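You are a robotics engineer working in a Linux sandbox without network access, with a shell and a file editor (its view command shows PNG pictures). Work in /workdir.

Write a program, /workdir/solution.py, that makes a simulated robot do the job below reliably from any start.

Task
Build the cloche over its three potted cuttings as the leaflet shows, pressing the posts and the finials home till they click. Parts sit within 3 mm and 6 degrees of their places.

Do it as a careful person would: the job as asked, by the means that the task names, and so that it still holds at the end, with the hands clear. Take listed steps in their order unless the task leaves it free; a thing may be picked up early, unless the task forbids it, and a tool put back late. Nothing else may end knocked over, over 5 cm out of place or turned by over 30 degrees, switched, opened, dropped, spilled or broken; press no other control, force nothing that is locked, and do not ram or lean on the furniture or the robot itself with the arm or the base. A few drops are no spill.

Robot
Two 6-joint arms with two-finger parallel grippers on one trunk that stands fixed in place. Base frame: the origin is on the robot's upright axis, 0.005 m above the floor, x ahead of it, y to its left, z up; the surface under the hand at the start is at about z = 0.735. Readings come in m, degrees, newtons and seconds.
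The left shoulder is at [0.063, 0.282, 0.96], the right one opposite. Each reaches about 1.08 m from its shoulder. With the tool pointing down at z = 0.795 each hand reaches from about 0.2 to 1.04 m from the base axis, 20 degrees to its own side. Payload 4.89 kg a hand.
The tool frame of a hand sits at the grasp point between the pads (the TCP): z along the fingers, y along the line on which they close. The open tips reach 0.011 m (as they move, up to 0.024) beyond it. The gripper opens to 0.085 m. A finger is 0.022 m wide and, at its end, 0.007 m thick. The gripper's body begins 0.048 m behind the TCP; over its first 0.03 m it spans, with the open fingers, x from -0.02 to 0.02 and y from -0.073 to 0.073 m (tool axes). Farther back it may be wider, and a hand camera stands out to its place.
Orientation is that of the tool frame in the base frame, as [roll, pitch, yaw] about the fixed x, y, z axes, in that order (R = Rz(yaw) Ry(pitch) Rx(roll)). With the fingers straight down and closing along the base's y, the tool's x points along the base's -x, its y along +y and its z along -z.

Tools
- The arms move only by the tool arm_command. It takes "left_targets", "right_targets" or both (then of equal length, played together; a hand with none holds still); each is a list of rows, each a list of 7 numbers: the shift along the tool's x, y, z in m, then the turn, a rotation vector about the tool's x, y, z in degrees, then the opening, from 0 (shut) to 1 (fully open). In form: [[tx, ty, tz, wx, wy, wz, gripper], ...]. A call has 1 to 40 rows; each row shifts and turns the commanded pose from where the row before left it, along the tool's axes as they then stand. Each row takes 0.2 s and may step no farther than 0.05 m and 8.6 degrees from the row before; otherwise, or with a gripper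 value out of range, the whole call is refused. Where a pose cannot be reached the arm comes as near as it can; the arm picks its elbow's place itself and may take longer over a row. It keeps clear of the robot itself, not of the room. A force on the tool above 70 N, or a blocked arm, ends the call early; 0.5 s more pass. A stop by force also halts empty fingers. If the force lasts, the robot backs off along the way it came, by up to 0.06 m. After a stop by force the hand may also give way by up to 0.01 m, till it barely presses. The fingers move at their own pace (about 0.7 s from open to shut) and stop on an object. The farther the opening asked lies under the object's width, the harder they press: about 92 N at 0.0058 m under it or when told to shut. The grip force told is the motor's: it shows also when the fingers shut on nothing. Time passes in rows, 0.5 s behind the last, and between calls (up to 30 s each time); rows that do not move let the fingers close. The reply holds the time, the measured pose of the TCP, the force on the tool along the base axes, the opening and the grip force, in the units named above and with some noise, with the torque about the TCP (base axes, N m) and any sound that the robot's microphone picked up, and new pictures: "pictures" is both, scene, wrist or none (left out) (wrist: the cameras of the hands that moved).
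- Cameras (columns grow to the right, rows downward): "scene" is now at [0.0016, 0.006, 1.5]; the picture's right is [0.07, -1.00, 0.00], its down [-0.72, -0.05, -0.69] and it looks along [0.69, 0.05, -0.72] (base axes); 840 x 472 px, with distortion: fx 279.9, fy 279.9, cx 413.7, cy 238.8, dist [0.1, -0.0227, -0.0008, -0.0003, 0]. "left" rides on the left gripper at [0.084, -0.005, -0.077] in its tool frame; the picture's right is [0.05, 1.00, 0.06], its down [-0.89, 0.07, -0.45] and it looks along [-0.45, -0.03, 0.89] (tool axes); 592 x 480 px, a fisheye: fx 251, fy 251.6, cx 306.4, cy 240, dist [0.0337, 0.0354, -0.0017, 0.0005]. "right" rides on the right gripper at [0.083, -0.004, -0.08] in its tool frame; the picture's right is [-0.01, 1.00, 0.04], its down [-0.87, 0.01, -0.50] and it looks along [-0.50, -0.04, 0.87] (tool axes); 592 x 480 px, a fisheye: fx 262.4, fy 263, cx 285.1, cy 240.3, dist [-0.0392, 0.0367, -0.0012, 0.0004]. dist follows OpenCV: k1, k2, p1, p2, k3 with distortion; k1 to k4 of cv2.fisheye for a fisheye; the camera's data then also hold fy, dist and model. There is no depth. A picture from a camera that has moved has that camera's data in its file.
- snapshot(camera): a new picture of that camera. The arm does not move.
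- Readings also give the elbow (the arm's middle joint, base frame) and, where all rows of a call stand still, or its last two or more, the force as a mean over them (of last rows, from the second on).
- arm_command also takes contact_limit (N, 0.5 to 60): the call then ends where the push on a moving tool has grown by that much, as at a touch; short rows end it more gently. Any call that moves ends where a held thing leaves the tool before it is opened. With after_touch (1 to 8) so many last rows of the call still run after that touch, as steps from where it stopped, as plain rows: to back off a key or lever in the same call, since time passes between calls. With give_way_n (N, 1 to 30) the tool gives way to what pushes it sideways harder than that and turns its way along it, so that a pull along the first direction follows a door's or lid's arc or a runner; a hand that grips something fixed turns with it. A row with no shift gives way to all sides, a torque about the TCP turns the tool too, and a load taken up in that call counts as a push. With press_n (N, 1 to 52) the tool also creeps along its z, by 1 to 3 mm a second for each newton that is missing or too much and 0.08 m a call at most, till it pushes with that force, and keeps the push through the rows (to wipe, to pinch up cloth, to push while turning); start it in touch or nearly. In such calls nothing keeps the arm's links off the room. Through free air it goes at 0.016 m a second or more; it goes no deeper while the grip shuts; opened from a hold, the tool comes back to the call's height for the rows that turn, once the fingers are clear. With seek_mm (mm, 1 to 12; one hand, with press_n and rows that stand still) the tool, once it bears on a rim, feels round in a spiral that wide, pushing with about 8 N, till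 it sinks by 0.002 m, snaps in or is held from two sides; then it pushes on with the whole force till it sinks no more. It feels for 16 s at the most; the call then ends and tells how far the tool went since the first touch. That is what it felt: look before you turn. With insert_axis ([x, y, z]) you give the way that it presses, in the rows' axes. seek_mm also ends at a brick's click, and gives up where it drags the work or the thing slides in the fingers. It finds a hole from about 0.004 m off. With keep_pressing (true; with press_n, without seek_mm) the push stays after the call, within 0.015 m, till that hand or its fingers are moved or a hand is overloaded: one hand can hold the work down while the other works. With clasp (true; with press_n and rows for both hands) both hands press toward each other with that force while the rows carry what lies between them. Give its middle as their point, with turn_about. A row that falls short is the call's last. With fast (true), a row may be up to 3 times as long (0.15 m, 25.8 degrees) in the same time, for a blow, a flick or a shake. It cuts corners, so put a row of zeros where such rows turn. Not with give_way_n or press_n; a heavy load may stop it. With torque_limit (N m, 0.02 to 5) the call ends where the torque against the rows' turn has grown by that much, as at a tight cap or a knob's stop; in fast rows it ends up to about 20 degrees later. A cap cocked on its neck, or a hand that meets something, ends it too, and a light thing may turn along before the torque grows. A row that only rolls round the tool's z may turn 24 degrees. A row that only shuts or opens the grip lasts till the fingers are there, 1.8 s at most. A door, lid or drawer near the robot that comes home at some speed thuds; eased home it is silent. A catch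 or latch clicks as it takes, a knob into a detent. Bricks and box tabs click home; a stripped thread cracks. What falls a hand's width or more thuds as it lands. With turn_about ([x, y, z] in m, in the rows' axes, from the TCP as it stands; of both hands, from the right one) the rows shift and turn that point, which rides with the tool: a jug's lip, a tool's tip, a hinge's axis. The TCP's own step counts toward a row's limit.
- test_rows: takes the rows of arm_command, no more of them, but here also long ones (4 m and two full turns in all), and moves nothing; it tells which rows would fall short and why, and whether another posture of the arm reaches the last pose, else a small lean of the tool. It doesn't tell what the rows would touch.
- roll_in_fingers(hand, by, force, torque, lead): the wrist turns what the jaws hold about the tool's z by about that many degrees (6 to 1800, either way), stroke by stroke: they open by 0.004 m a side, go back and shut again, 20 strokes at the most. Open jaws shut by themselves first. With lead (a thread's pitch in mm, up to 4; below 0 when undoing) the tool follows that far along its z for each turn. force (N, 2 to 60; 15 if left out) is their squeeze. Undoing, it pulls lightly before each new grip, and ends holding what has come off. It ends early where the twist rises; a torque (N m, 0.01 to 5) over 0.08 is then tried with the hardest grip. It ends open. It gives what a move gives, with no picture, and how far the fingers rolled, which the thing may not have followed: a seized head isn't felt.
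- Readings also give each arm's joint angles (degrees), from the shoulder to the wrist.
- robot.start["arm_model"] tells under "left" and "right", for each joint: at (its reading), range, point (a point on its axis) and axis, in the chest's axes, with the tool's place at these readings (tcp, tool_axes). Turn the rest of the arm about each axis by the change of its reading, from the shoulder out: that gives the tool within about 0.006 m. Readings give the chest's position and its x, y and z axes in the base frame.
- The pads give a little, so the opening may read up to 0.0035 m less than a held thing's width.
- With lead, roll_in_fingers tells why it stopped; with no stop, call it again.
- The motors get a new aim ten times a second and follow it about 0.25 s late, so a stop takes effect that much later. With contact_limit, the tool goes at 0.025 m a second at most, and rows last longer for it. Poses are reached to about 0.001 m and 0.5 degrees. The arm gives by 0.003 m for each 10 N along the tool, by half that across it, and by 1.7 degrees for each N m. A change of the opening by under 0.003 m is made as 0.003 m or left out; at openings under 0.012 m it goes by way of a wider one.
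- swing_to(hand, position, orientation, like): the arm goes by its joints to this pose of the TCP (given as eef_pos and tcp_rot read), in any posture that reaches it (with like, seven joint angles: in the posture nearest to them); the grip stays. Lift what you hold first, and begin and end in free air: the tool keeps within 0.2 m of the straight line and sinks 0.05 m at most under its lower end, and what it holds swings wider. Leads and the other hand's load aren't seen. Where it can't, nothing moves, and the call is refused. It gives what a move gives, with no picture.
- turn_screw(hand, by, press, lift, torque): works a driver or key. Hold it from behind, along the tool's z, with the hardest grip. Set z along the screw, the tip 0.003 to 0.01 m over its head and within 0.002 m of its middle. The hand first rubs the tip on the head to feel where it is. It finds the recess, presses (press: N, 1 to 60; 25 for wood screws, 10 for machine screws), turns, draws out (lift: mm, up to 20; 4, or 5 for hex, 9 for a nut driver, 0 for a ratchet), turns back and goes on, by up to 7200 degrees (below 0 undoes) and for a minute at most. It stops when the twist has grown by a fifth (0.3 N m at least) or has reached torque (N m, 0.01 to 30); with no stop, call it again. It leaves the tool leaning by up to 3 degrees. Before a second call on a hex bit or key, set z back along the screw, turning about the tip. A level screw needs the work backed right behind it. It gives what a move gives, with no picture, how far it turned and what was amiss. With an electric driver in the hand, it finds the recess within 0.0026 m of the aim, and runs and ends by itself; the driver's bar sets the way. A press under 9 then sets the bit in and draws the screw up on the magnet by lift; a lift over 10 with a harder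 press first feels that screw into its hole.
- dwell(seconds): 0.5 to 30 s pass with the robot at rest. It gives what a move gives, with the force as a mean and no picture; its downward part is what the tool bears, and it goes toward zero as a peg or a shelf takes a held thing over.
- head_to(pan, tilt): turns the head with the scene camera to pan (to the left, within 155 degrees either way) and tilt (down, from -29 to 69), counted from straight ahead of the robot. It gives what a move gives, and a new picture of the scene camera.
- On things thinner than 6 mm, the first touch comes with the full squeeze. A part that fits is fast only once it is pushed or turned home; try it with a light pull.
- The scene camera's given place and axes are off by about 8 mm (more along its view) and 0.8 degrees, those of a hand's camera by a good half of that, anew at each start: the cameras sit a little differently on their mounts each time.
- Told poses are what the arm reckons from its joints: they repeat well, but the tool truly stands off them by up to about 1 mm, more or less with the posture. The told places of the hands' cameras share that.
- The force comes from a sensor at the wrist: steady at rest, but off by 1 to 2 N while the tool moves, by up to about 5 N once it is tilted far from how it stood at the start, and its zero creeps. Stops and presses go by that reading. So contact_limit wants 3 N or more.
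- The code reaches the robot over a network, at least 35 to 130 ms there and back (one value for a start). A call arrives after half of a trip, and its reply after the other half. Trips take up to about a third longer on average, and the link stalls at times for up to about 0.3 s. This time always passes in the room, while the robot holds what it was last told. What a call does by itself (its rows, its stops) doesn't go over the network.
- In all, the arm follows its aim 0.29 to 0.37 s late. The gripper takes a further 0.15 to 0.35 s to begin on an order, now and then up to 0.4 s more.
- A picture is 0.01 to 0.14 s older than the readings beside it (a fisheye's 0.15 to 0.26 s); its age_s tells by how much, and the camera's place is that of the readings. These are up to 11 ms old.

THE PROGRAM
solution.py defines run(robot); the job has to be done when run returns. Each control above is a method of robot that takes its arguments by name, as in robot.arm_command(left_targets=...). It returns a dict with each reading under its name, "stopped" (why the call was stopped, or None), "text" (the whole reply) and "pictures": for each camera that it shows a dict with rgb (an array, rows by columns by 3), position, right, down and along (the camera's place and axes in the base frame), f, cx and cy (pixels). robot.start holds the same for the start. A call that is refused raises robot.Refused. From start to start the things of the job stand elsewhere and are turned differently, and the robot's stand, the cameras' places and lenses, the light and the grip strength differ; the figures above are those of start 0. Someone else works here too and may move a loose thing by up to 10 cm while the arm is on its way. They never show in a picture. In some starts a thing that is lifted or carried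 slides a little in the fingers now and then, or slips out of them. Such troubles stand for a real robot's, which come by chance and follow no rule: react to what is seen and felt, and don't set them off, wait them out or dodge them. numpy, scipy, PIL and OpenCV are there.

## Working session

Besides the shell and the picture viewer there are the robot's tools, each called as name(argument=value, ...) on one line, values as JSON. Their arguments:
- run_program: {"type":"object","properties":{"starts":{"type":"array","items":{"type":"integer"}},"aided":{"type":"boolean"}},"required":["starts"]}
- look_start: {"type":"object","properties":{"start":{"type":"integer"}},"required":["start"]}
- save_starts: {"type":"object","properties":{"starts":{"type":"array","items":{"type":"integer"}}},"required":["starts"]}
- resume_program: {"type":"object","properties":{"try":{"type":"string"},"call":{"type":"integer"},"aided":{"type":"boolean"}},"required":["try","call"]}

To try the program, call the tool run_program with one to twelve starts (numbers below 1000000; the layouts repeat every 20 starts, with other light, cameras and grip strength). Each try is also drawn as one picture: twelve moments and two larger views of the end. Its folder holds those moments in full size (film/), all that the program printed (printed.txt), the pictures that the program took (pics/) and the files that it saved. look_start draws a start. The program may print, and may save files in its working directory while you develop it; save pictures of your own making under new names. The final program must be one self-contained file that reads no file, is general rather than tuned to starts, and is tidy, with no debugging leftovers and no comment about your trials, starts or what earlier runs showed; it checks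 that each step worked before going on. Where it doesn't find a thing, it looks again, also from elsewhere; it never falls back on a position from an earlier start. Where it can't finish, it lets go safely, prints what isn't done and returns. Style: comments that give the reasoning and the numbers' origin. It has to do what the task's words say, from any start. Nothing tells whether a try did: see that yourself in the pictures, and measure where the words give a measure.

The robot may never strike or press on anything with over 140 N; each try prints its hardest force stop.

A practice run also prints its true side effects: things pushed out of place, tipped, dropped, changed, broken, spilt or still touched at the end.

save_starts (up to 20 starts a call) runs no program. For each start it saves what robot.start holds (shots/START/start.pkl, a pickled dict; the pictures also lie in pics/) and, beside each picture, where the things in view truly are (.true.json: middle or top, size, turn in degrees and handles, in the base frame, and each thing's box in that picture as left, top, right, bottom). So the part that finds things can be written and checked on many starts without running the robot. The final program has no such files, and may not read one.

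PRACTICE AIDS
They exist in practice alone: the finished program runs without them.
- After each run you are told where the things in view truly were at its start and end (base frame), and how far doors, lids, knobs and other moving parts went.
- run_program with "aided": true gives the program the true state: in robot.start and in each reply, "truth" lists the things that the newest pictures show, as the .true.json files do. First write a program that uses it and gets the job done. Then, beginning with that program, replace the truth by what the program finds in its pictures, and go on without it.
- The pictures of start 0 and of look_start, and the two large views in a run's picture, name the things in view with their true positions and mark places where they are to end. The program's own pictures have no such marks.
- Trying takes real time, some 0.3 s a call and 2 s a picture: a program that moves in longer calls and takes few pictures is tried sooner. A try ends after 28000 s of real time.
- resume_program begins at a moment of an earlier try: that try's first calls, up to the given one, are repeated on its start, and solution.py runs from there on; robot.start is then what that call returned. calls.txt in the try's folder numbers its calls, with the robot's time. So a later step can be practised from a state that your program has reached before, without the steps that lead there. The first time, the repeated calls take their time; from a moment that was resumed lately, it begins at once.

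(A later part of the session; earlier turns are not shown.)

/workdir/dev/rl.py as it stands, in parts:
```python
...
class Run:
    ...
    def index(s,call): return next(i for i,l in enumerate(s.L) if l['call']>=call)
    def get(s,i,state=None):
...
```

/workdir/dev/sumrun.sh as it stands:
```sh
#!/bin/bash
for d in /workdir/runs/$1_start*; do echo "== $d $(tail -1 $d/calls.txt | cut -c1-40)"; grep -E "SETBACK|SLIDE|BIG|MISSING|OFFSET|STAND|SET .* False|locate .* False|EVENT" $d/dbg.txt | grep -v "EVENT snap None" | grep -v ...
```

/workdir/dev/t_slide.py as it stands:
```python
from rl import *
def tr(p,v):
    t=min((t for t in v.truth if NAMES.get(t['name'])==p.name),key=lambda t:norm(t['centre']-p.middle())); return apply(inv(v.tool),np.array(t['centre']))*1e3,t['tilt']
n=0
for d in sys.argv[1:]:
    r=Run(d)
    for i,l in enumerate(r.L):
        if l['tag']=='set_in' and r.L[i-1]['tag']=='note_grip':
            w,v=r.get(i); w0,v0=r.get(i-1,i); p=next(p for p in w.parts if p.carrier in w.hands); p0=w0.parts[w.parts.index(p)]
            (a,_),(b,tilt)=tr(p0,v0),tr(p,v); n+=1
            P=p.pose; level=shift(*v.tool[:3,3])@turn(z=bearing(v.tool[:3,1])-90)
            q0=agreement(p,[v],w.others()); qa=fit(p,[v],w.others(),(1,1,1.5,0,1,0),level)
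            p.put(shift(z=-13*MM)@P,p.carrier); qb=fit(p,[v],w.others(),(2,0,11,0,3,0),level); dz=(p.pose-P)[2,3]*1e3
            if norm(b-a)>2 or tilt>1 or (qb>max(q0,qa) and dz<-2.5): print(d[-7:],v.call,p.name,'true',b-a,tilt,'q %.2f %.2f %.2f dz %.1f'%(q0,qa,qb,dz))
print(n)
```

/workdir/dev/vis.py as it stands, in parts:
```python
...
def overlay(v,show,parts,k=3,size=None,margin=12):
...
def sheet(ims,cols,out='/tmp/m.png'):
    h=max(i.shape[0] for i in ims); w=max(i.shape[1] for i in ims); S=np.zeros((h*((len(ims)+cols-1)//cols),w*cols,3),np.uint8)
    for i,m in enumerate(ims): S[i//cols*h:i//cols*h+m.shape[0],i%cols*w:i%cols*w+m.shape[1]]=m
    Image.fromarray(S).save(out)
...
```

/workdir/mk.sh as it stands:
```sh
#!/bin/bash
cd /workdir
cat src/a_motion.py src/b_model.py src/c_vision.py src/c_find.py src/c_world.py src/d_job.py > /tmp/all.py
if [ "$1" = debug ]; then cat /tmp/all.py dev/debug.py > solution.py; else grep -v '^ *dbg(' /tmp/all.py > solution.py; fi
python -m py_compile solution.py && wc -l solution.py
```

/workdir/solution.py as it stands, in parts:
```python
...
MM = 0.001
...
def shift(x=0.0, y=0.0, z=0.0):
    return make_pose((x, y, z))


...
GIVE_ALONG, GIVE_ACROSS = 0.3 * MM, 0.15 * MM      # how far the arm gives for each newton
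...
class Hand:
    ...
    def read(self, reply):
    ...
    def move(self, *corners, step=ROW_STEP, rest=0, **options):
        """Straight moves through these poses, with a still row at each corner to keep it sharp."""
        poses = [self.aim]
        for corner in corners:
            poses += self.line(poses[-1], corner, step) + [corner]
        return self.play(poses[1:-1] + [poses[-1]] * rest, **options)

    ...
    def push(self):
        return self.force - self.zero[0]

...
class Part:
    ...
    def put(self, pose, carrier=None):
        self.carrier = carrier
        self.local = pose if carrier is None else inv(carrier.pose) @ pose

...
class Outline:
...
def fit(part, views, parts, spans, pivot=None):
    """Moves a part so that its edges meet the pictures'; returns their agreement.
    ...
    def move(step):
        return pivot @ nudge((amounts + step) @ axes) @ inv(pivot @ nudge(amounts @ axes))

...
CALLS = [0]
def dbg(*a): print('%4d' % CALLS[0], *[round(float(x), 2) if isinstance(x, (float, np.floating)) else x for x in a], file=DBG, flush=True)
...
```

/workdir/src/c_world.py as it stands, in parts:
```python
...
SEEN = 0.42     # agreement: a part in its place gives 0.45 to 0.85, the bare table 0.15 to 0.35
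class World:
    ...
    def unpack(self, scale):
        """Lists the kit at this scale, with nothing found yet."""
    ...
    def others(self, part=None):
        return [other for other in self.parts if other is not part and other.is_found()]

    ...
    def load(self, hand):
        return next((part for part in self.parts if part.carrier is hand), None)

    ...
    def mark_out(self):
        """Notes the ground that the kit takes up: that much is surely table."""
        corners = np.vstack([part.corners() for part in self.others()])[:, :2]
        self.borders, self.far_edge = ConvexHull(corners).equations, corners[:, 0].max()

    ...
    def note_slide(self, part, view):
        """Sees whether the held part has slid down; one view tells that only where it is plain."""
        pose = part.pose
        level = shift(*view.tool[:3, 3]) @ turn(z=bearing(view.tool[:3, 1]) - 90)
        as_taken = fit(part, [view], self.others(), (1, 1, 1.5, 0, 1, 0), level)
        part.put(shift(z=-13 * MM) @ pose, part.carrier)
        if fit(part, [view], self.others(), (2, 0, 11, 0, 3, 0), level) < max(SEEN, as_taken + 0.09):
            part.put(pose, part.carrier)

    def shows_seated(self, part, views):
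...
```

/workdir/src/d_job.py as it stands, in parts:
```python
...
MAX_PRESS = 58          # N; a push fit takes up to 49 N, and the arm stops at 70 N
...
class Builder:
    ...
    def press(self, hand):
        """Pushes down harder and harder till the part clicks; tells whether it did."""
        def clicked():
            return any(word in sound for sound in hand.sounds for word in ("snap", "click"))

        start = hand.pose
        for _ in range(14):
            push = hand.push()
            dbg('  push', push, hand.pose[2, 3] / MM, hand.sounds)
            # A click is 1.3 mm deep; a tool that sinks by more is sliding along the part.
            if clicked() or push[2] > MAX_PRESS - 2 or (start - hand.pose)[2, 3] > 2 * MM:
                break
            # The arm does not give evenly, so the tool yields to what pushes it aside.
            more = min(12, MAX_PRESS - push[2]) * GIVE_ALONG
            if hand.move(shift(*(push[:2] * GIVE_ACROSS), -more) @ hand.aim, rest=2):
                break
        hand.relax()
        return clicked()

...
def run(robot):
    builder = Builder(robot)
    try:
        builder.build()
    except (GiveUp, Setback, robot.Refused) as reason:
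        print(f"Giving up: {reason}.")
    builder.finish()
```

run_program(starts=[22,25,27,14,32,39], aided=true)

```text
start 22: the program ran to its end; ended at 1079 s after 616 calls; force stops 0; side effects: none; picture: runs/017_start22/film.png
truly, at the start (base frame, m): cloche base middle [0.69, 0.075, 0.746], turned -70.0 degrees; potted coleus cutting middle [0.527, 0.167, 0.777], turned 39.0 degrees; potted coleus cutting middle [0.815, 0.054, 0.777], turned -98.0 degrees; potted coleus cutting middle [0.517, 0.091, 0.777], turned -38.0 degrees; short acrylic pane middle [0.667, 0.284, 0.794], turned 109.0 degrees; short acrylic pane middle [0.7, 0.296, 0.794], turned 109.0 degrees; long acrylic pane middle [0.733, 0.307, 0.794], turned 109.0 degrees; long acrylic pane middle [0.766, 0.318, 0.794], turned 109.0 degrees; cloche top frame middle [0.643, -0.184, 0.74], turned -81.0 degrees; cloche roof middle [0.84, -0.139, 0.773], turned -95.0 degrees; grooved post middle [0.509, 0.387, 0.807], turned 41.0 degrees; grooved post middle [0.51, 0.339, 0.807], turned -1.0 degrees; grooved post middle [0.512, 0.29, 0.807], turned -85.0 degrees; grooved post middle [0.513, 0.242, 0.807], turned -47.0 degrees; brass finial middle [0.784, -0.329, 0.741], turned -61.0 degrees; brass finial middle [0.633, -0.393, 0.741], turned 85.0 degrees
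truly, at the end (base frame, m): cloche base middle [0.693, 0.073, 0.746], turned -71.0 degrees; potted coleus cutting middle [0.676, 0.121, 0.784], turned -46.0 degrees; potted coleus cutting middle [0.693, 0.073, 0.784], turned 161.0 degrees; potted coleus cutting middle [0.71, 0.025, 0.784], turned 161.0 degrees; short acrylic pane middle [0.663, 0.155, 0.811], turned -161.0 degrees; short acrylic pane middle [0.722, -0.009, 0.811], turned -161.0 degrees; long acrylic pane middle [0.638, 0.054, 0.811], turned 109.0 degrees; long acrylic pane middle [0.748, 0.093, 0.811], turned 109.0 degrees; cloche top frame middle [0.692, 0.074, 0.872], turned -71.0 degrees; cloche roof middle [0.692, 0.076, 0.912], turned -71.0 degrees; grooved post middle [0.719, 0.175, 0.81], turned 19.0 degrees; grooved post middle [0.776, 0.01, 0.81], turned -70.0 degrees; grooved post middle [0.609, 0.137, 0.81], turned 20.0 degrees; grooved post middle [0.666, -0.028, 0.81], turned -71.0 degrees; brass finial middle [0.667, 0.149, 0.947], turned 135.0 degrees; brass finial middle [0.718, 0.002, 0.947], turned 139.0 degrees
Setback: the long pane does not go home.
The cloche is built.

start 25: the program ran to its end; ended at 767 s after 421 calls; force stops 0; side effects: none; picture: runs/017_start25/film.png
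truly, at the start (base frame, m): cloche base middle [0.651, 0.129, 0.751], turned 4.0 degrees; potted coleus cutting middle [0.484, 0.111, 0.782], turned -85.0 degrees; potted coleus cutting middle [0.839, 0.043, 0.782], turned 114.0 degrees; potted coleus cutting middle [0.672, -0.04, 0.782], turned 47.0 degrees; short acrylic pane middle [0.668, 0.364, 0.799], turned 100.0 degrees; short acrylic pane middle [0.702, 0.37, 0.799], turned 100.0 degrees; long acrylic pane middle [0.737, 0.376, 0.799], turned 100.0 degrees; long acrylic pane middle [0.772, 0.382, 0.799], turned 100.0 degrees; cloche top frame middle [0.556, -0.173, 0.745], turned -88.0 degrees; cloche roof middle [0.817, -0.202, 0.778], turned 100.0 degrees; grooved post middle [0.533, 0.444, 0.813], turned 113.0 degrees; grooved post middle [0.533, 0.395, 0.813], turned -38.0 degrees; grooved post middle [0.532, 0.346, 0.813], turned -165.0 degrees; grooved post middle [0.532, 0.298, 0.813], turned 34.0 degrees; brass finial middle [0.559, -0.35, 0.746], turned -28.0 degrees; brass finial middle [0.659, -0.122, 0.746], turned -146.0 degrees
truly, at the end (base frame, m): cloche base middle [0.65, 0.129, 0.751], turned 4.0 degrees; potted coleus cutting middle [0.601, 0.126, 0.789], turned -81.0 degrees; potted coleus cutting middle [0.7, 0.133, 0.789], turned 73.0 degrees; potted coleus cutting middle [0.65, 0.129, 0.789], turned 50.0 degrees; short acrylic pane middle [0.737, 0.134, 0.817], turned 94.0 degrees; short acrylic pane middle [0.563, 0.123, 0.817], turned 94.0 degrees; long acrylic pane middle [0.653, 0.071, 0.817], turned -176.0 degrees; long acrylic pane middle [0.647, 0.188, 0.817], turned -176.0 degrees; cloche top frame middle [0.65, 0.129, 0.878], turned 4.0 degrees; cloche roof middle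 [0.651, 0.128, 0.918], turned -176.0 degrees; grooved post middle [0.566, 0.065, 0.816], turned 94.0 degrees; grooved post middle [0.741, 0.076, 0.816], turned -86.0 degrees; grooved post middle [0.734, 0.193, 0.816], turned -86.0 degrees; grooved post middle [0.559, 0.182, 0.816], turned 4.0 degrees; brass finial middle [0.573, 0.123, 0.953], turned -176.0 degrees; brass finial middle [0.729, 0.134, 0.953], turned 5.0 degrees
The cloche is built.

start 27: the program ran to its end; ended at 832 s after 433 calls; force stops 0; side effects: none; picture: runs/017_start27/film.png
truly, at the start (base frame, m): cloche base middle [0.661, -0.076, 0.747], turned -99.0 degrees; potted coleus cutting middle [0.798, 0.094, 0.778], turned 125.0 degrees; potted coleus cutting middle [0.487, -0.081, 0.778], turned 114.0 degrees; potted coleus cutting middle [0.622, 0.104, 0.778], turned 10.0 degrees; short acrylic pane middle [0.666, 0.199, 0.795], turned 71.0 degrees; short acrylic pane middle [0.699, 0.187, 0.795], turned 71.0 degrees; long acrylic pane middle [0.733, 0.176, 0.795], turned 71.0 degrees; long acrylic pane middle [0.766, 0.165, 0.795], turned 71.0 degrees; cloche top frame middle [0.56, -0.332, 0.742], turned -84.0 degrees; cloche roof middle [0.733, -0.341, 0.774], turned -87.0 degrees; grooved post middle [0.555, 0.169, 0.809], turned 172.0 degrees; grooved post middle [0.548, 0.121, 0.809], turned -53.0 degrees; grooved post middle [0.541, 0.072, 0.809], turned 93.0 degrees; grooved post middle [0.535, 0.024, 0.809], turned -86.0 degrees; brass finial middle [0.478, -0.518, 0.743], turned -128.0 degrees; brass finial middle [0.601, -0.49, 0.743], turned -3.0 degrees
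truly, at the end (base frame, m): cloche base middle [0.661, -0.076, 0.747], turned -99.0 degrees; potted coleus cutting middle [0.669, -0.026, 0.786], turned 40.0 degrees; potted coleus cutting middle [0.653, -0.126, 0.786], turned 0.0 degrees; potted coleus cutting middle [0.66, -0.076, 0.786], turned 92.0 degrees; short acrylic pane middle [0.646, -0.163, 0.813], turned -10.0 degrees; short acrylic pane middle [0.674, 0.01, 0.813], turned -9.0 degrees; long acrylic pane middle [0.604, -0.067, 0.813], turned -99.0 degrees; long acrylic pane middle [0.719, -0.086, 0.813], turned -99.0 degrees; cloche top frame middle [0.661, -0.077, 0.874], turned -99.0 degrees; cloche roof middle [0.662, -0.078, 0.914], turned 81.0 degrees; grooved post middle [0.589, -0.153, 0.812], turned 171.0 degrees; grooved post middle [0.704, -0.172, 0.812], turned -10.0 degrees; grooved post middle [0.617, 0.02, 0.812], turned 171.0 degrees; grooved post middle [0.733, 0.001, 0.812], turned -99.0 degrees; brass finial middle [0.65, -0.155, 0.949], turned 84.0 degrees; brass finial middle [0.674, -0.001, 0.949], turned 80.0 degrees
The cloche is built.

start 14: the program ran to its end; ended at 825 s after 465 calls; force stops 0; side effects: none; picture: runs/017_start14/film.png
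truly, at the start (base frame, m): cloche base middle [0.802, 0.027, 0.747], turned -113.0 degrees; potted coleus cutting middle [0.635, 0.127, 0.776], turned -11.0 degrees; potted coleus cutting middle [0.96, 0.076, 0.776], turned -22.0 degrees; potted coleus cutting middle [0.63, 0.007, 0.776], turned -125.0 degrees; short acrylic pane middle [0.753, 0.337, 0.793], turned 66.0 degrees; short acrylic pane middle [0.784, 0.323, 0.793], turned 66.0 degrees; long acrylic pane middle [0.815, 0.309, 0.793], turned 66.0 degrees; long acrylic pane middle [0.845, 0.296, 0.793], turned 66.0 degrees; cloche top frame middle [0.671, -0.266, 0.741], turned -80.0 degrees; cloche roof middle [0.894, -0.201, 0.773], turned 153.0 degrees; grooved post middle [0.618, 0.354, 0.806], turned 81.0 degrees; grooved post middle [0.618, 0.307, 0.806], turned 178.0 degrees; grooved post middle [0.619, 0.261, 0.806], turned 18.0 degrees; grooved post middle [0.62, 0.214, 0.806], turned 7.0 degrees; brass finial middle [0.64, -0.095, 0.742], turned 139.0 degrees; brass finial middle [0.851, -0.341, 0.742], turned -109.0 degrees
truly, at the end (base frame, m): cloche base middle [0.745, 0.047, 0.747], turned -113.0 degrees; potted coleus cutting middle [0.746, 0.048, 0.784], turned -19.0 degrees; potted coleus cutting middle [0.764, 0.092, 0.784], turned -90.0 degrees; potted coleus cutting middle [0.728, 0.002, 0.784], turned -57.0 degrees; short acrylic pane middle [0.714, -0.031, 0.81], turned -23.0 degrees; short acrylic pane middle [0.778, 0.125, 0.81], turned -23.0 degrees; long acrylic pane middle [0.694, 0.069, 0.81], turned 67.0 degrees; long acrylic pane middle [0.797, 0.025, 0.81], turned 67.0 degrees; cloche top frame middle [0.745, 0.047, 0.868], turned 67.0 degrees; cloche roof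 middle [0.746, 0.045, 0.906], turned -112.0 degrees; grooved post middle [0.661, -0.008, 0.809], turned -22.0 degrees; grooved post middle [0.726, 0.146, 0.809], turned 67.0 degrees; grooved post middle [0.765, -0.052, 0.809], turned -23.0 degrees; grooved post middle [0.829, 0.103, 0.809], turned 67.0 degrees; brass finial middle [0.774, 0.114, 0.94], turned 76.0 degrees; brass finial middle [0.717, -0.024, 0.94], turned 38.0 degrees
The cloche is built.

start 32: the program ran to its end; ended at 741 s after 422 calls; force stops 0; side effects: none; picture: runs/017_start32/film.png
truly, at the start (base frame, m): cloche base middle [0.618, 0.07, 0.756], turned -107.0 degrees; potted coleus cutting middle [0.469, 0.191, 0.785], turned -83.0 degrees; potted coleus cutting middle [0.49, 0.083, 0.785], turned 95.0 degrees; potted coleus cutting middle [0.795, 0.049, 0.785], turned -117.0 degrees; short acrylic pane middle [0.627, 0.294, 0.802], turned 115.0 degrees; short acrylic pane middle [0.658, 0.308, 0.802], turned 115.0 degrees; long acrylic pane middle [0.688, 0.322, 0.802], turned 115.0 degrees; long acrylic pane middle [0.718, 0.335, 0.802], turned 115.0 degrees; cloche top frame middle [0.496, -0.141, 0.751], turned -95.0 degrees; cloche roof middle [0.689, -0.182, 0.782], turned 1.0 degrees; grooved post middle [0.595, 0.461, 0.815], turned 70.0 degrees; grooved post middle [0.563, 0.427, 0.815], turned -120.0 degrees; grooved post middle [0.531, 0.394, 0.815], turned -22.0 degrees; grooved post middle [0.499, 0.361, 0.815], turned 41.0 degrees; brass finial middle [0.713, -0.318, 0.752], turned 68.0 degrees; brass finial middle [0.615, -0.291, 0.752], turned -10.0 degrees
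truly, at the end (base frame, m): cloche base middle [0.618, 0.07, 0.756], turned -107.0 degrees; potted coleus cutting middle [0.617, 0.07, 0.793], turned -24.0 degrees; potted coleus cutting middle [0.604, 0.024, 0.793], turned 169.0 degrees; potted coleus cutting middle [0.631, 0.116, 0.793], turned 121.0 degrees; short acrylic pane middle [0.594, -0.009, 0.818], turned 163.0 degrees; short acrylic pane middle [0.642, 0.15, 0.818], turned 164.0 degrees; long acrylic pane middle [0.671, 0.055, 0.818], turned 73.0 degrees; long acrylic pane middle [0.565, 0.087, 0.818], turned 73.0 degrees; cloche top frame middle [0.618, 0.07, 0.877], turned -107.0 degrees; cloche roof middle [0.618, 0.068, 0.914], turned 73.0 degrees; grooved post middle [0.695, 0.134, 0.817], turned -17.0 degrees; grooved post middle [0.541, 0.007, 0.817], turned 164.0 degrees; grooved post middle [0.647, -0.025, 0.817], turned -106.0 degrees; grooved post middle [0.588, 0.166, 0.817], turned -17.0 degrees; brass finial middle [0.597, -0.002, 0.947], turned 74.0 degrees; brass finial middle [0.639, 0.139, 0.947], turned 73.0 degrees
The cloche is built.

start 39: the program ran to its end; ended at 812 s after 444 calls; force stops 0; side effects: none; picture: runs/017_start39/film.png
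truly, at the start (base frame, m): cloche base middle [0.788, 0.103, 0.747], turned -2.0 degrees; potted coleus cutting middle [0.922, 0.254, 0.777], turned 46.0 degrees; potted coleus cutting middle [0.913, -0.096, 0.777], turned -120.0 degrees; potted coleus cutting middle [0.639, 0.176, 0.777], turned -27.0 degrees; short acrylic pane middle [0.862, -0.255, 0.794], turned 106.0 degrees; short acrylic pane middle [0.895, -0.246, 0.794], turned 106.0 degrees; long acrylic pane middle [0.928, -0.237, 0.794], turned 106.0 degrees; long acrylic pane middle [0.96, -0.228, 0.794], turned 106.0 degrees; cloche top frame middle [0.74, -0.099, 0.742], turned -114.0 degrees; cloche roof middle [0.798, 0.292, 0.774], turned -96.0 degrees; grooved post middle [0.613, 0.45, 0.807], turned 78.0 degrees; grooved post middle [0.62, 0.403, 0.807], turned 41.0 degrees; grooved post middle [0.628, 0.356, 0.807], turned -139.0 degrees; grooved post middle [0.635, 0.309, 0.807], turned 41.0 degrees; brass finial middle [0.688, -0.255, 0.743], turned 93.0 degrees; brass finial middle [0.614, -0.197, 0.743], turned 152.0 degrees
truly, at the end (base frame, m): cloche base middle [0.72, 0.1, 0.747], turned -3.0 degrees; potted coleus cutting middle [0.72, 0.1, 0.785], turned -2.0 degrees; potted coleus cutting middle [0.672, 0.103, 0.785], turned -63.0 degrees; potted coleus cutting middle [0.769, 0.097, 0.785], turned -60.0 degrees; short acrylic pane middle [0.635, 0.106, 0.811], turned -93.0 degrees; short acrylic pane middle [0.805, 0.094, 0.811], turned -93.0 degrees; long acrylic pane middle [0.717, 0.042, 0.811], turned 177.0 degrees; long acrylic pane middle [0.724, 0.156, 0.811], turned 177.0 degrees; cloche top frame middle [0.72, 0.099, 0.871], turned 177.0 degrees; cloche roof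 middle [0.719, 0.099, 0.909], turned 177.0 degrees; grooved post middle [0.802, 0.038, 0.81], turned -93.0 degrees; grooved post middle [0.638, 0.162, 0.81], turned -93.0 degrees; grooved post middle [0.809, 0.152, 0.81], turned 177.0 degrees; grooved post middle [0.632, 0.048, 0.81], turned 87.0 degrees; brass finial middle [0.643, 0.103, 0.944], turned 175.0 degrees; brass finial middle [0.794, 0.094, 0.944], turned 177.0 degrees
The cloche is built.
```

```bash
cd /workdir && sed -i 's/grep -E "SETBACK|/grep -E "TOP|SETBACK|/; s/| cut -c1-170/| grep -v "stock .*BIG" | cut -c1-130/' dev/sumrun.sh && dev/sumrun.sh 017; awk '$1>=250 && $1<=470' runs/017_start22/dbg.txt | grep -v "as much as\|stock" | cut -c1-120 | head -90
```

```text
== /workdir/runs/017_start14 465 824.6 s arm_command
 148 OFFSET [-60.  20.] [ 0.  0. -0.]
wiggles: 1 bears: 1 snaps: 6
The cloche is built.
== /workdir/runs/017_start22 616 1078.8 s arm_command
 267 SLIDE long pane 0.73 [-2.2  6.2 -2.9] err [ 2.4 -3.4  2.8] yaw -0.3 tilt 0 BIG
 273 held long pane 0.44 [0. 0. 0.] err [ 2.1 -3.2 -1.7] yaw -0.3 tilt 3 BIG
 290 held long pane 0.51 [-0.  0.  0.] err [ 1.9 -3.6 -1.9] yaw -0.2 tilt 4 BIG
 299 held long pane 0.47 [-0. -0.  0.] err [ 1.9 -3.  -1.3] yaw -0.2 tilt 3 BIG
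 305 held long pane 0.5 [-0.  0.  0.] err [ 1.7 -3.7 -2.1] yaw -0.6 tilt 4 BIG
 322 held long pane 0.48 [0. 0. 0.] err [ 2.1 -3.6 -2.1] yaw -0.4 tilt 4 BIG
 329 SETBACK the long pane does not go home
 571 TOP False 15.2
 573 held finial 0.21 [ 0.  0. -0.] err [-0.4  2.2  2.7] yaw 24.1 tilt 0 BIG
 610 TOP True 15.2
wiggles: 10 bears: 13 snaps: 6
The cloche is built.
== /workdir/runs/017_start25 421 767.3 s arm_command
  52 locate base True 0.58 moved [-1.1  1.6] err [2.7 0.9 1. ] yaw 0.3 tilt 0 BIG
  73 locate base True 0.57 moved [ 0.3 -0.7] err [2.3 1.9 1. ] yaw 0.2 tilt 0 BIG
 135 locate base True 0.73 moved [-2.2  1. ] err [ 3.  -0.4  1. ] yaw 0.3 tilt 0 BIG
 284 SET long pane True 0.7 err [2.  1.2 2. ] yaw 0.2 tilt 0 BIG
 307 SET frame True 0.76 err [1.2 0.1 3.2] yaw 0.1 tilt 0 BIG
 332 SET roof True 0.66 err [1.5 0.1 3. ] yaw 0.1 tilt 0 BIG
 334 locate finial True 0.74 moved [-3.7  2. ] err [ 3.4 -1.9  1.4] yaw -0.6 tilt 90 BIG
 370 SET finial True 0.62 err [1.6 0.  4.1] yaw -0.2 tilt 0 BIG
 407 held finial 0.56 [0. 0. 0.] err [2.6 0.5 1.8] yaw 0.1 tilt 0 BIG
 418 SET finial True 0.52 err [1.4 1.2 4.1] yaw 0.8 tilt 0 BIG
wiggles: 2 bears: 2 snaps: 6
The cloche is built.
== /workdir/runs/017_start27 433 832.2 s arm_command
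 430 locate base True 0.74 moved [ 0.2 -0.3] err [-1.1  2.5  1.3] yaw -0.2 tilt 0 BIG
wiggles: 0 bears: 0 snaps: 6
The cloche is built.
== /workdir/runs/017_start32 422 741.3 s arm_command
 419 locate base True 0.62 moved [ 0.3 -0.8] err [-1.1  3.2 -0.3] yaw -0.8 tilt 0 BIG
wiggles: 1 bears: 1 snaps: 6
The cloche is built.
== /workdir/runs/017_start39 444 811.7 s arm_command
 122 OFFSET [-70.   0.] [0. 0. 0.]
 216 STAND 40.0 [-38.6  -7.7] [0.6 0.  0.1]
wiggles: 0 bears: 1 snaps: 6
The cloche is built.
 255 touch short pane 0.27
 258 locate base True 0.63 moved [ 0.2 -0.1] err [1.6 1.1 0.3] yaw -0.6 tilt 0
 258 SET short pane True 0.63 err [1.  0.6 1.2] yaw -0.6 tilt 0
 260 locate long pane True 0.74 moved [ 1.1 -2.3] err [0.2 0.9 0.4] yaw -0.2 tilt 0
 264 grip long pane left 4.0 24.3 [ 0.1 -0.3 -0. ] [-0.2 -0.   0.4] posture 0.60 -0 73 lean 0
 267 SLIDE long pane 0.73 [-2.2  6.2 -2.9] err [ 2.4 -3.4  2.8] yaw -0.3 tilt 0 BIG
 267 locate base True 0.66 moved [1.2 0.1] err [0.4 1.  0.3] yaw -0.5 tilt 0
 272 touch long pane 110.9
 273 held long pane 0.44 [0. 0. 0.] err [ 2.1 -3.2 -1.7] yaw -0.3 tilt 3 BIG
 274   bear 110.91 [-0.   0.4  4. ] 0.03
 275   wiggle 0.8 110.91 [-1.1  0.6  4.7] -0.04
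 277 touch long pane 111.01
 278   bear 110.6 [-0.6  0.8  3.5] -0.01
 279   wiggle 1.3 110.6 [-1.6 -0.   5. ] -0.1
 281 touch long pane 110.71
 282   bear 110.61 [-0.3  0.5  3.9] -0.0
 283   wiggle 1.8 110.1 [-1.1 -0.4  4. ] -0.04
 285 touch long pane 110.41
 286   bear 110.41 [-0.8  0.6  4.3] -0.04
 287   wiggle 2.4 110.2 [-1.3 -0.2  4.6] -0.04
 289 touch long pane 110.1
 290 held long pane 0.51 [-0.  0.  0.] err [ 1.9 -3.6 -1.9] yaw -0.2 tilt 4 BIG
 291   bear 109.9 [-0.9  0.9  4. ] -0.02
 292   wiggle 3.0 107.93 [-1.1  2.5  1.8] 0.08
 295 touch long pane 99.42
 296   bear 99.11 [-0.8  1.4  4.2] 0.23
 299 held long pane 0.47 [-0. -0.  0.] err [ 1.9 -3.  -1.3] yaw -0.2 tilt 3 BIG
 299 locate base True 0.69 moved [ 1.6 -1.9] err [-0.2  1.   0.3] yaw -0.6 tilt 0
 304 touch long pane 110.31
 305 held long pane 0.5 [-0.  0.  0.] err [ 1.7 -3.7 -2.1] yaw -0.6 tilt 4 BIG
 306   bear 109.8 [-0.8  0.9  3.4] -0.02
 307   wiggle 0.8 110.0 [-1.   0.7  4.8] -0.02
 309 touch long pane 110.11
 310   bear 109.8 [-1.   0.7  4. ] -0.04
 311   wiggle 1.3 109.6 [-1.4  0.2  4.7] -0.08
 313 touch long pane 110.01
 314   bear 109.71 [-0.8  1.4  4.2] -0.01
 315   wiggle 1.8 109.6 [-1.6 -0.5  4.6] -0.08
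 317 touch long pane 109.61
 318   bear 109.61 [-0.9  0.8  4. ] -0.0
 319   wiggle 2.4 109.1 [-1.8 -0.2  4.9] -0.1
 321 touch long pane 109.31
 322 held long pane 0.48 [0. 0. 0.] err [ 2.1 -3.6 -2.1] yaw -0.4 tilt 4 BIG
 323   bear 109.61 [-0.7  1.4  4.2] 0.01
 324   wiggle 3.0 107.32 [ 0.4 -0.   0.8] 0.07
 327 touch long pane 98.72
 328   bear 98.21 [0.9 1.1 4.2] 0.15
 329 SETBACK the long pane does not go home
 336 touch long pane 0.45
 360 locate long pane True 0.74 moved [ 0.8 -1.5] err [-0.1  0.5  0.4] yaw -0.3 tilt 0
 364 grip long pane left 4.0 24.2 [ 0.2 -0.3 -0. ] [-0.2 -0.   0.5] posture 0.63 -0 73 lean 0
 367 held long pane 0.72 [-0.  0.  0.] err [0.3 0.6 0.3] yaw -0.5 tilt 0
 367 locate base True 0.69 moved [ 1.  -0.7] err [-0.4  0.9  0.3] yaw -0.6 tilt 0
 379 touch long pane 0.28
 382 locate base True 0.65 moved [-0.1  0. ] err [-0.4  0.9  0.3] yaw -0.6 tilt 0
 382 SET long pane True 0.63 err [1.  0.4 1.2] yaw -0.6 tilt 0
 384 locate long pane True 0.59 moved [ 0.5 -1.5] err [-2.   0.5  0.4] yaw -0.4 tilt 3
 388 grip long pane left 4.0 24.8 [ 0.9 -0.1 -0. ] [-0.2 -0.   0.5] posture 0.60 -0 72 lean 0
 391 held long pane 0.48 [-0. -0.  0.] err [0.9 0.7 0.4] yaw -0.7 tilt 0
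 391 locate base True 0.62 moved [-0.2  1. ] err [-0.1 -0.1  0.3] yaw -0.6 tilt 0
 406 touch long pane 0.48
 409 locate base True 0.61 moved [-0.4 -0.1] err [0.3 0.  0.3] yaw -0.6 tilt 0
 409 SET long pane True 0.52 err [1.  0.5 1.2] yaw -0.6 tilt 0
 414 locate base True 0.6 moved [ 1.3 -0.5] err [-1.1  0.5  0.3] yaw -0.7 tilt 0
 416 locate frame True 0.7 moved [-1.8  0.8] err [0.4 0.5 0.3] yaw -0.4 tilt 0
 420 grip frame right 21.6 28.4 [-0.2  0.7  0.2] [ 0.2  0.  -0.1] posture 0.48 -0 -90 lean 0
 423 held frame 0.44 [ 0. -0.  0.] err [0.4 0.2 0.3] yaw -0.5 tilt 0
 430 touch frame 7.97
 431 held frame 0.45 [-0. -0.  0.] err [0.1 0.4 0.4] yaw -0.6 tilt 1
 432   bear 6.67 [-3.2 -0.5  1.6] -0.13
 436 touch frame 1.37
 439 locate base True 0.8 moved [-0.7  0.6] err [-0.3 -0.1  0.3] yaw -0.9 tilt 0
 439 SET frame True 0.8 err [-0.3  0.9  2.3] yaw -0.9 tilt 0
 443 locate base True 0.69 moved [ 0.2 -0. ] err [-0.6 -0.1  0.3] yaw -0.9 tilt 0
 445 locate roof True 0.7 moved [-0.8 -1.6] err [0.4 0.9 1.3] yaw -0.3 tilt 0
 449 grip roof right 11.6 29.2 [-0.1  0.5 -0. ] [ 0.  -0.   0.3] posture 0.74 0 -75 lean 0
 452 held roof 0.62 [-0.  0.  0.] err [-0.1  1.5  0.9] yaw -0.9 tilt 0
 462 touch roof 0.68
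 465 locate base True 0.71 moved [0.7 0.7] err [-1.2 -0.8  0.3] yaw -0.9 tilt 0
 465 SET roof True 0.71 err [-0.2  1.2  1. ] yaw 0.1 tilt 0
 465 finial cost 10.13
 467 locate finial True 0.79 moved [-3.5  0.2] err [-0.5  0.6  0.6] yaw -0.4 tilt 90
```

```bash
cd /workdir && awk '$1>=525 && $1<=616' runs/017_start22/dbg.txt | grep -v "as much as\|stock" | cut -c1-120; cd dev; export OMP_NUM_THREADS=1; cat > t_x.py <<'EOF'
from rl import *
ims=[]
r=Run('017_start22')
for c,s in ((264,267),(267,267),(267,273),(273,273)):
    w,v=r.get(r.index(c),r.index(s)); p=next(p for p in w.parts if p.carrier in w.hands); ims.append(overlay(v,[p],w.others(),size=700,margin=14)[150:550])
sheet(ims,2)
EOF
python t_x.py
```

```text
 526 locate finial True 0.64 moved [-1.5 -1.1] err [0.5 0.1 0.3] yaw 30.0 tilt 0
 528 locate finial True 0.66 moved [-0.1 -0.2] err [0.5 0.3 0.3] yaw 30.0 tilt 0
 532 grip finial right 15.2 28.9 [-0.   0.3 -0. ] [-0.2  0.  -0. ] posture 0.48 0 6 lean 0
 535 held finial 0.73 [ 0.  0. -0.] err [-0.3  1.2  0.9] yaw 29.5 tilt 0
 535 locate base True 0.65 moved [0.9 1.5] err [-1.3 -1.6  0.3] yaw -0.7 tilt 0
 544 touch finial 2.3
 544   push [0.4 0.5 0.4] 960.8 []
 545   push [-0.3  0.1  5.1] 960.7 []
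 546   push [-1.  -0.5 11.9] 960.7 []
 547   push [ 0.2  0.9 18.6] 960.6 []
 548   push [-2.5 -2.  24.2] 960.6 []
 549   push [-0.2  0.6 27.3] 958.0 []
 555   push [0.4 1.  1.2] 986.7 []
 556   push [-0.   0.4  6.6] 986.4 []
 557   push [-0.5  0.2 12.2] 986.3 []
 558   push [-1.1 -0.3 17.6] 986.1 []
 559   push [-0.  -0.2 24.7] 986.0 []
 560   push [ 0.1  0.3 29.9] 985.8 []
 561   push [ 2.4  1.6 35.3] 985.2 []
 562   push [ 0.6 -0.3 41.4] 985.1 []
 563   push [-0.7  0.1 46.3] 985.2 []
 564   push [-0.6 -0.7 52.9] 985.1 []
 565   push [-0.1 -0.6 55. ] 985.0 []
 566   push [-1.4 -0.6 56.7] 985.1 []
 571 TOP False 15.2
 573 held finial 0.21 [ 0.  0. -0.] err [-0.4  2.2  2.7] yaw 24.1 tilt 0 BIG
 573 locate base True 0.64 moved [-0.  0.] err [-1.3 -1.6  0.3] yaw -0.8 tilt 0
 585 touch finial 0.3
 585   push [ 0.3 -0.1  1.2] 958.8 []
 586   push [-0.5 -2.5  6.1] 958.8 []
 587   push [ 1.1 -0.8 13.5] 958.7 []
 588   push [-1.4 -1.7 20.5] 958.6 []
 589   push [ 0.3 -1.5 26. ] 958.6 []
 590   push [-2.4 -2.8 32.9] 958.5 []
 591   push [-1.5 -1.3 37.1] 958.4 []
 592   push [-1.2 -0.6 39.2] 955.7 []
 598   push [ 0.1 -1.1  1.3] 986.6 []
 599   push [-0.5 -1.5  7.1] 986.3 []
 600   push [-0.8 -0.9 13. ] 986.1 []
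 601   push [ 0.  -1.3 18.4] 986.2 []
 602   push [-0.8 -0.8 25.1] 986.0 []
 603   push [-0.6 -0.8 29.8] 985.9 []
 604   push [ 0.5 -0.9 35.9] 985.5 []
 605 EVENT snap None
 605   push [-1.8 -1.6 40.6] 984.7 ['snap']
 610 TOP True 15.2
 613 locate base True 0.67 moved [0.1 0.4] err [-0.3 -2.   0.3] yaw -0.6 tilt 0
 613 SET finial True 0.61 err [-0.4  1.1  2.2] yaw 25.4 tilt 0
```

View /tmp/m.png

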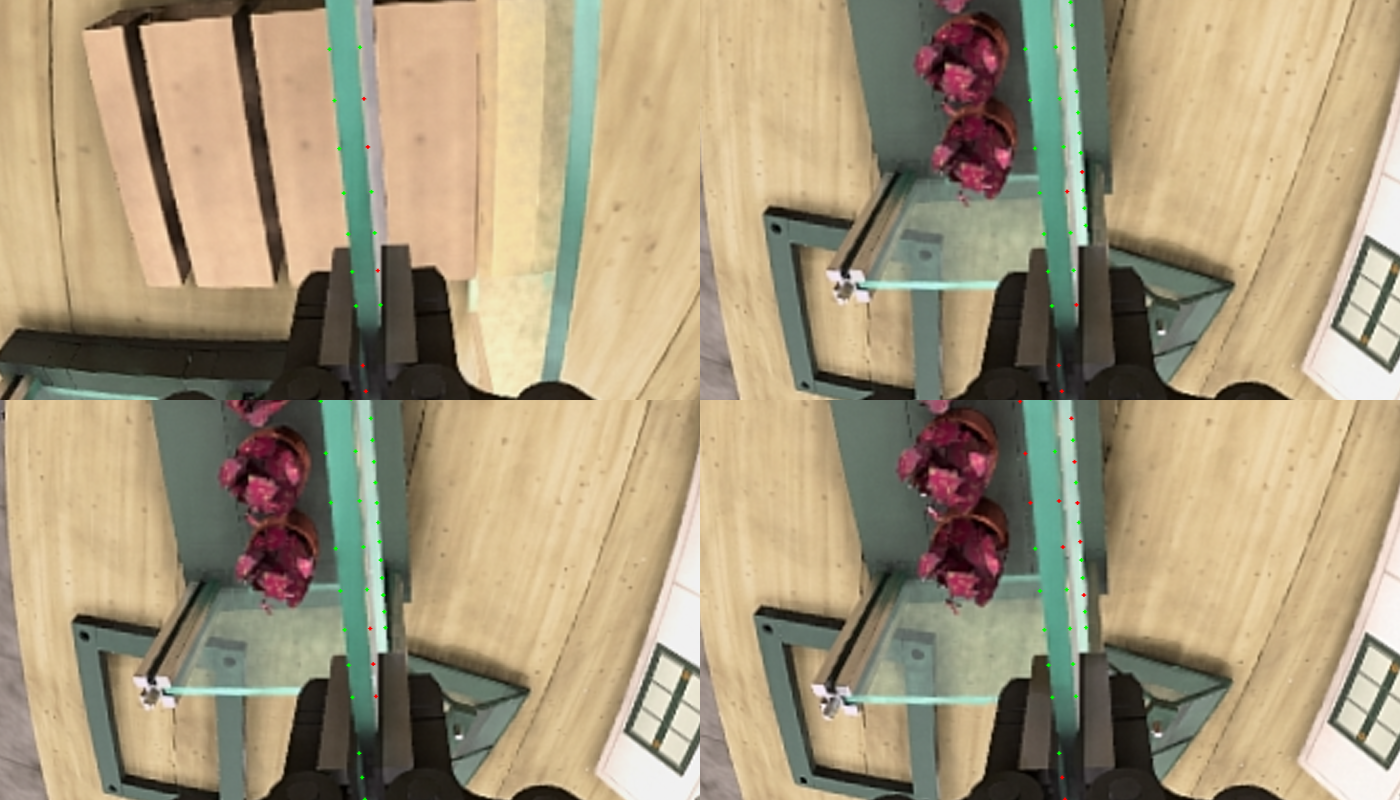

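```bash
cd /workdir && python - <<'EOF'
p='src/c_world.py'; s=open(p).read()
s=s.replace('''        if fit(part, [view], self.others(), (2, 0, 11, 0, 3, 0), level) < max(SEEN, as_taken + 0.09):
            part.put(pose, part.carrier)
''','''        if fit(part, [view], self.others(), (1, 1, 11, 0, 1, 0), level) > max(SEEN, as_taken + 0.09):
            pose = shift(z=(part.pose - pose)[2, 3]) @ pose
        part.put(pose, part.carrier)
''')
open(p,'w').write(s)
p='src/d_job.py'; s=open(p).read()
s=s.replace('''            # The arm does not give evenly, so the tool yields to what pushes it aside.
            more = min(12, MAX_PRESS - push[2]) * GIVE_ALONG
            if hand.move(shift(*(push[:2] * GIVE_ACROSS), -more) @ hand.aim, rest=2):''','''            # The arm does not give evenly; that shows as a push or a drift to the side.
            aside = push[:2] * GIVE_ACROSS + (start - hand.pose)[:2, 3]
            more = min(12, MAX_PRESS - push[2]) * GIVE_ALONG
            if hand.move(shift(*aside, -more) @ hand.aim, rest=2):''')
s=s.replace("dbg('  push', push, hand.pose[2, 3] / MM, hand.sounds)","dbg('  push', push, (hand.pose - start)[:3, 3] / MM, hand.sounds)")
open(p,'w').write(s)
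EOF
cat > dev/mkres.py <<'EOF'
"""mkres.py RUN CALL 'python code using b, w, hand(side)' : solution.py that resumes with the world as logged at the look with this call."""
import sys,pickle,base64,subprocess
L=pickle.load(open(f'/workdir/runs/{sys.argv[1]}/log.pkl','rb')); l=next(l for l in L if l['call']>=int(sys.argv[2])); l0=next(l for l in L if l['tag']=='pick')
st=dict(scale=l['scale'],table=l['table'],mounts=[m.tolist() for m in l['mounts']],states=[[(n,p.tolist(),c) for n,p,c in x['parts']] for x in (l0,l)])
subprocess.run(['/workdir/mk.sh','debug'])
open('/workdir/solution.py','a').write(f'''
ST={dict(st,scale=float(st['scale']),table=float(st['table']))!r}
def _survey(b):
    w=b.world; w.unpack(ST['scale']); w.table=ST['table']; CALLS[0]={sys.argv[2]}
    for h,m in zip(b.hands,ST['mounts']): h.mount=np.array(m)
    for i,state in enumerate(ST['states']):
        for p,(n,P,c) in zip(w.parts,state):
            old=(p.pose,p.carrier)
            p.local=np.array(P); p.carrier=None if c is None else b.hands[c=='right'] if isinstance(c,str) else w.parts[c]
            if isinstance(c,str): p.carrier.opening=p.kind.shut; p.haunts=[old]
        if i==0: w.mark_out()
    left,right=b.hands
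    exec({sys.argv[3] if len(sys.argv)>3 else 'pass'!r},dict(globals(),**locals()))
Builder.survey=_survey
''')
EOF
python dev/mkres.py 017_start22 526; cd dev; OMP_NUM_THREADS=1; sed -i 's/(2,0,11,0,3,0)/(1,1,11,0,1,0)/' t_slide.py; python t_slide.py ../runs/014* ../runs/015* ../runs/017* | awk '$(NF-2)>$(NF-3)'
```

```text
1653 solution.py
start19 111 post true [-0.52  0.55  6.01] 0 q 0.42 0.51 0.73 dz -6.3
start19 165 post true [ 0.38 -0.74  1.9 ] 1 q 0.47 0.72 0.73 dz -2.1
start19 267 long pane true [-0.12  0.07 -0.1 ] 0 q 0.58 0.76 0.78 dz -7.8
start19 344 roof true [-0.35  0.5   5.7 ] 0 q 0.28 0.40 0.68 dz -5.7
start22 278 long pane true [-0.73 -0.47  0.69] 0 q 0.70 0.76 0.82 dz -6.9
start22 300 long pane true [-0.64  0.69  0.2 ] 0 q 0.66 0.76 0.82 dz -6.2
start23 210 short pane true [0.28 0.29 6.7 ] 0 q 0.33 0.47 0.76 dz -6.6
start25 209 short pane true [-0.36  0.44 -0.31] 0 q 0.43 0.63 0.66 dz -4.9
start28 267 long pane true [-0.38 -0.2  -0.6 ] 0 q 0.74 0.78 0.80 dz -5.0
start28 295 long pane true [0.24 0.28 0.  ] 0 q 0.42 0.73 0.74 dz -7.1
start30 250 short pane true [ 0.52 -0.33  0.  ] 0 q 0.55 0.63 0.64 dz -2.9
start30 272 long pane true [-0.25 -0.3   0.  ] 0 q 0.73 0.75 0.77 dz -2.7
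start14 295 long pane true [-0.23 -0.74 -0.1 ] 0 q 0.66 0.73 0.74 dz -3.7
start39 266 long pane true [ 0.71 -0.36  0.4 ] 0 q 0.61 0.77 0.81 dz -4.9awk: cmd. line:1: (FILENAME=- FNR=24) fatal: attempt to access field -1
```

resume_program(try="017_start22", call=526, aided=true)

```text
start 22: the program ran to its end; ended at 1019 s after 48 calls; force stops 0; side effects: none; picture: runs/018_start22/film.png
truly, at the start (base frame, m): cloche base middle [0.69, 0.075, 0.746], turned -70.0 degrees; potted coleus cutting middle [0.527, 0.167, 0.777], turned 39.0 degrees; potted coleus cutting middle [0.815, 0.054, 0.777], turned -98.0 degrees; potted coleus cutting middle [0.517, 0.091, 0.777], turned -38.0 degrees; short acrylic pane middle [0.667, 0.284, 0.794], turned 109.0 degrees; short acrylic pane middle [0.7, 0.296, 0.794], turned 109.0 degrees; long acrylic pane middle [0.733, 0.307, 0.794], turned 109.0 degrees; long acrylic pane middle [0.766, 0.318, 0.794], turned 109.0 degrees; cloche top frame middle [0.643, -0.184, 0.74], turned -81.0 degrees; cloche roof middle [0.84, -0.139, 0.773], turned -95.0 degrees; grooved post middle [0.509, 0.387, 0.807], turned 41.0 degrees; grooved post middle [0.51, 0.339, 0.807], turned -1.0 degrees; grooved post middle [0.512, 0.29, 0.807], turned -85.0 degrees; grooved post middle [0.513, 0.242, 0.807], turned -47.0 degrees; brass finial middle [0.784, -0.329, 0.741], turned -61.0 degrees; brass finial middle [0.633, -0.393, 0.741], turned 85.0 degrees
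truly, at the end (base frame, m): cloche base middle [0.692, 0.073, 0.746], turned -71.0 degrees; potted coleus cutting middle [0.676, 0.121, 0.784], turned -46.0 degrees; potted coleus cutting middle [0.693, 0.073, 0.784], turned 161.0 degrees; potted coleus cutting middle [0.71, 0.025, 0.784], turned 161.0 degrees; short acrylic pane middle [0.663, 0.155, 0.811], turned -161.0 degrees; short acrylic pane middle [0.722, -0.009, 0.811], turned -161.0 degrees; long acrylic pane middle [0.638, 0.054, 0.811], turned 109.0 degrees; long acrylic pane middle [0.748, 0.092, 0.811], turned 109.0 degrees; cloche top frame middle [0.692, 0.074, 0.872], turned -71.0 degrees; cloche roof middle [0.693, 0.075, 0.912], turned -71.0 degrees; grooved post middle [0.719, 0.175, 0.81], turned 20.0 degrees; grooved post middle [0.776, 0.01, 0.81], turned -70.0 degrees; grooved post middle [0.609, 0.137, 0.81], turned 20.0 degrees; grooved post middle [0.666, -0.028, 0.81], turned -71.0 degrees; brass finial middle [0.667, 0.149, 0.947], turned 135.0 degrees; brass finial middle [0.718, 0.002, 0.947], turned 139.0 degrees
The cloche is built.
```

```bash
cd /workdir && grep -v "as much" runs/018_start22/dbg.txt | cut -c1-120
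```

```text
 528 locate finial True 0.65 moved [-1.3 -1.1] err [0.3 0.1 0.3] yaw 30.0 tilt 0
 530 locate finial True 0.66 moved [-0.3 -0.4] err [0.6 0.4 0.3] yaw 30.0 tilt 0
 534 grip finial right 15.2 29.2 [-0.   0.2 -0. ] [-0.4  0.  -0. ] posture 0.48 -0 6 lean 0
 537 held finial 0.6 [0. 0. 0.] err [0.3 0.7 1.2] yaw 30.5 tilt 0
 537 locate base True 0.65 moved [1.  1.3] err [-1.4 -1.4  0.3] yaw -0.8 tilt 0
 545 touch finial 2.2
 545   push [0.  0.4 1.4] [0. 0. 0.] []
 546   push [-0.5 -0.   5.8] [ 0.1  0.  -0.1] []
 547   push [-1.5 -1.1 12.7] [ 0.2  0.  -0.1] []
 548   push [-0.5 -1.6 19.5] [ 0.1 -0.1 -0.2] []
 549   push [-0.6 -1.9 25. ] [ 0.1  0.  -0.3] []
 550   push [-0.3  0.2 28.2] [ 0.1 -0.1 -3.1] []
 556   push [-0.2 -0.1  2.1] [0. 0. 0.] []
 557   push [-0.8 -0.5  7.5] [ 0.1  0.1 -0.4] []
 558   push [-1.3 -1.  13.3] [ 0.1  0.3 -0.5] []
 559   push [-0.3 -0.9 19. ] [-0.3  0.4 -0.6] []
 560   push [-0.7  0.  25.7] [ 0.   0.  -0.7] []
 561   push [-0.2  0.3 30.3] [-0.1 -0.2 -0.8] []
 562   push [ 1.2 -0.2 35.5] [ 1.3  0.5 -1.5] []
 563 EVENT snap None
 563   push [-0.7 -2.8 41.4] [-0.4 -0.1 -2.2] ['snap']
 568 TOP True 15.2
 571 locate base True 0.67 moved [0.2 0.7] err [-1.6 -2.1  0.3] yaw -0.7 tilt 0
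 571 SET finial True 0.56 err [-0.5  1.2  2.2] yaw 25.3 tilt 0
```

```bash
cd /workdir && sed -i 's/(start - hand.pose)\[2, 3\] > 2 \* MM:/(start - hand.pose)[2, 3] > 2.5 * MM:/; s/# A click is 1.3 mm deep; a tool that sinks by more is sliding along the part./# A click is 1.3 mm deep; a tool that sinks twice as far is sliding along the part./' src/d_job.py && ./mk.sh debug
```

```text
1653 solution.py
```

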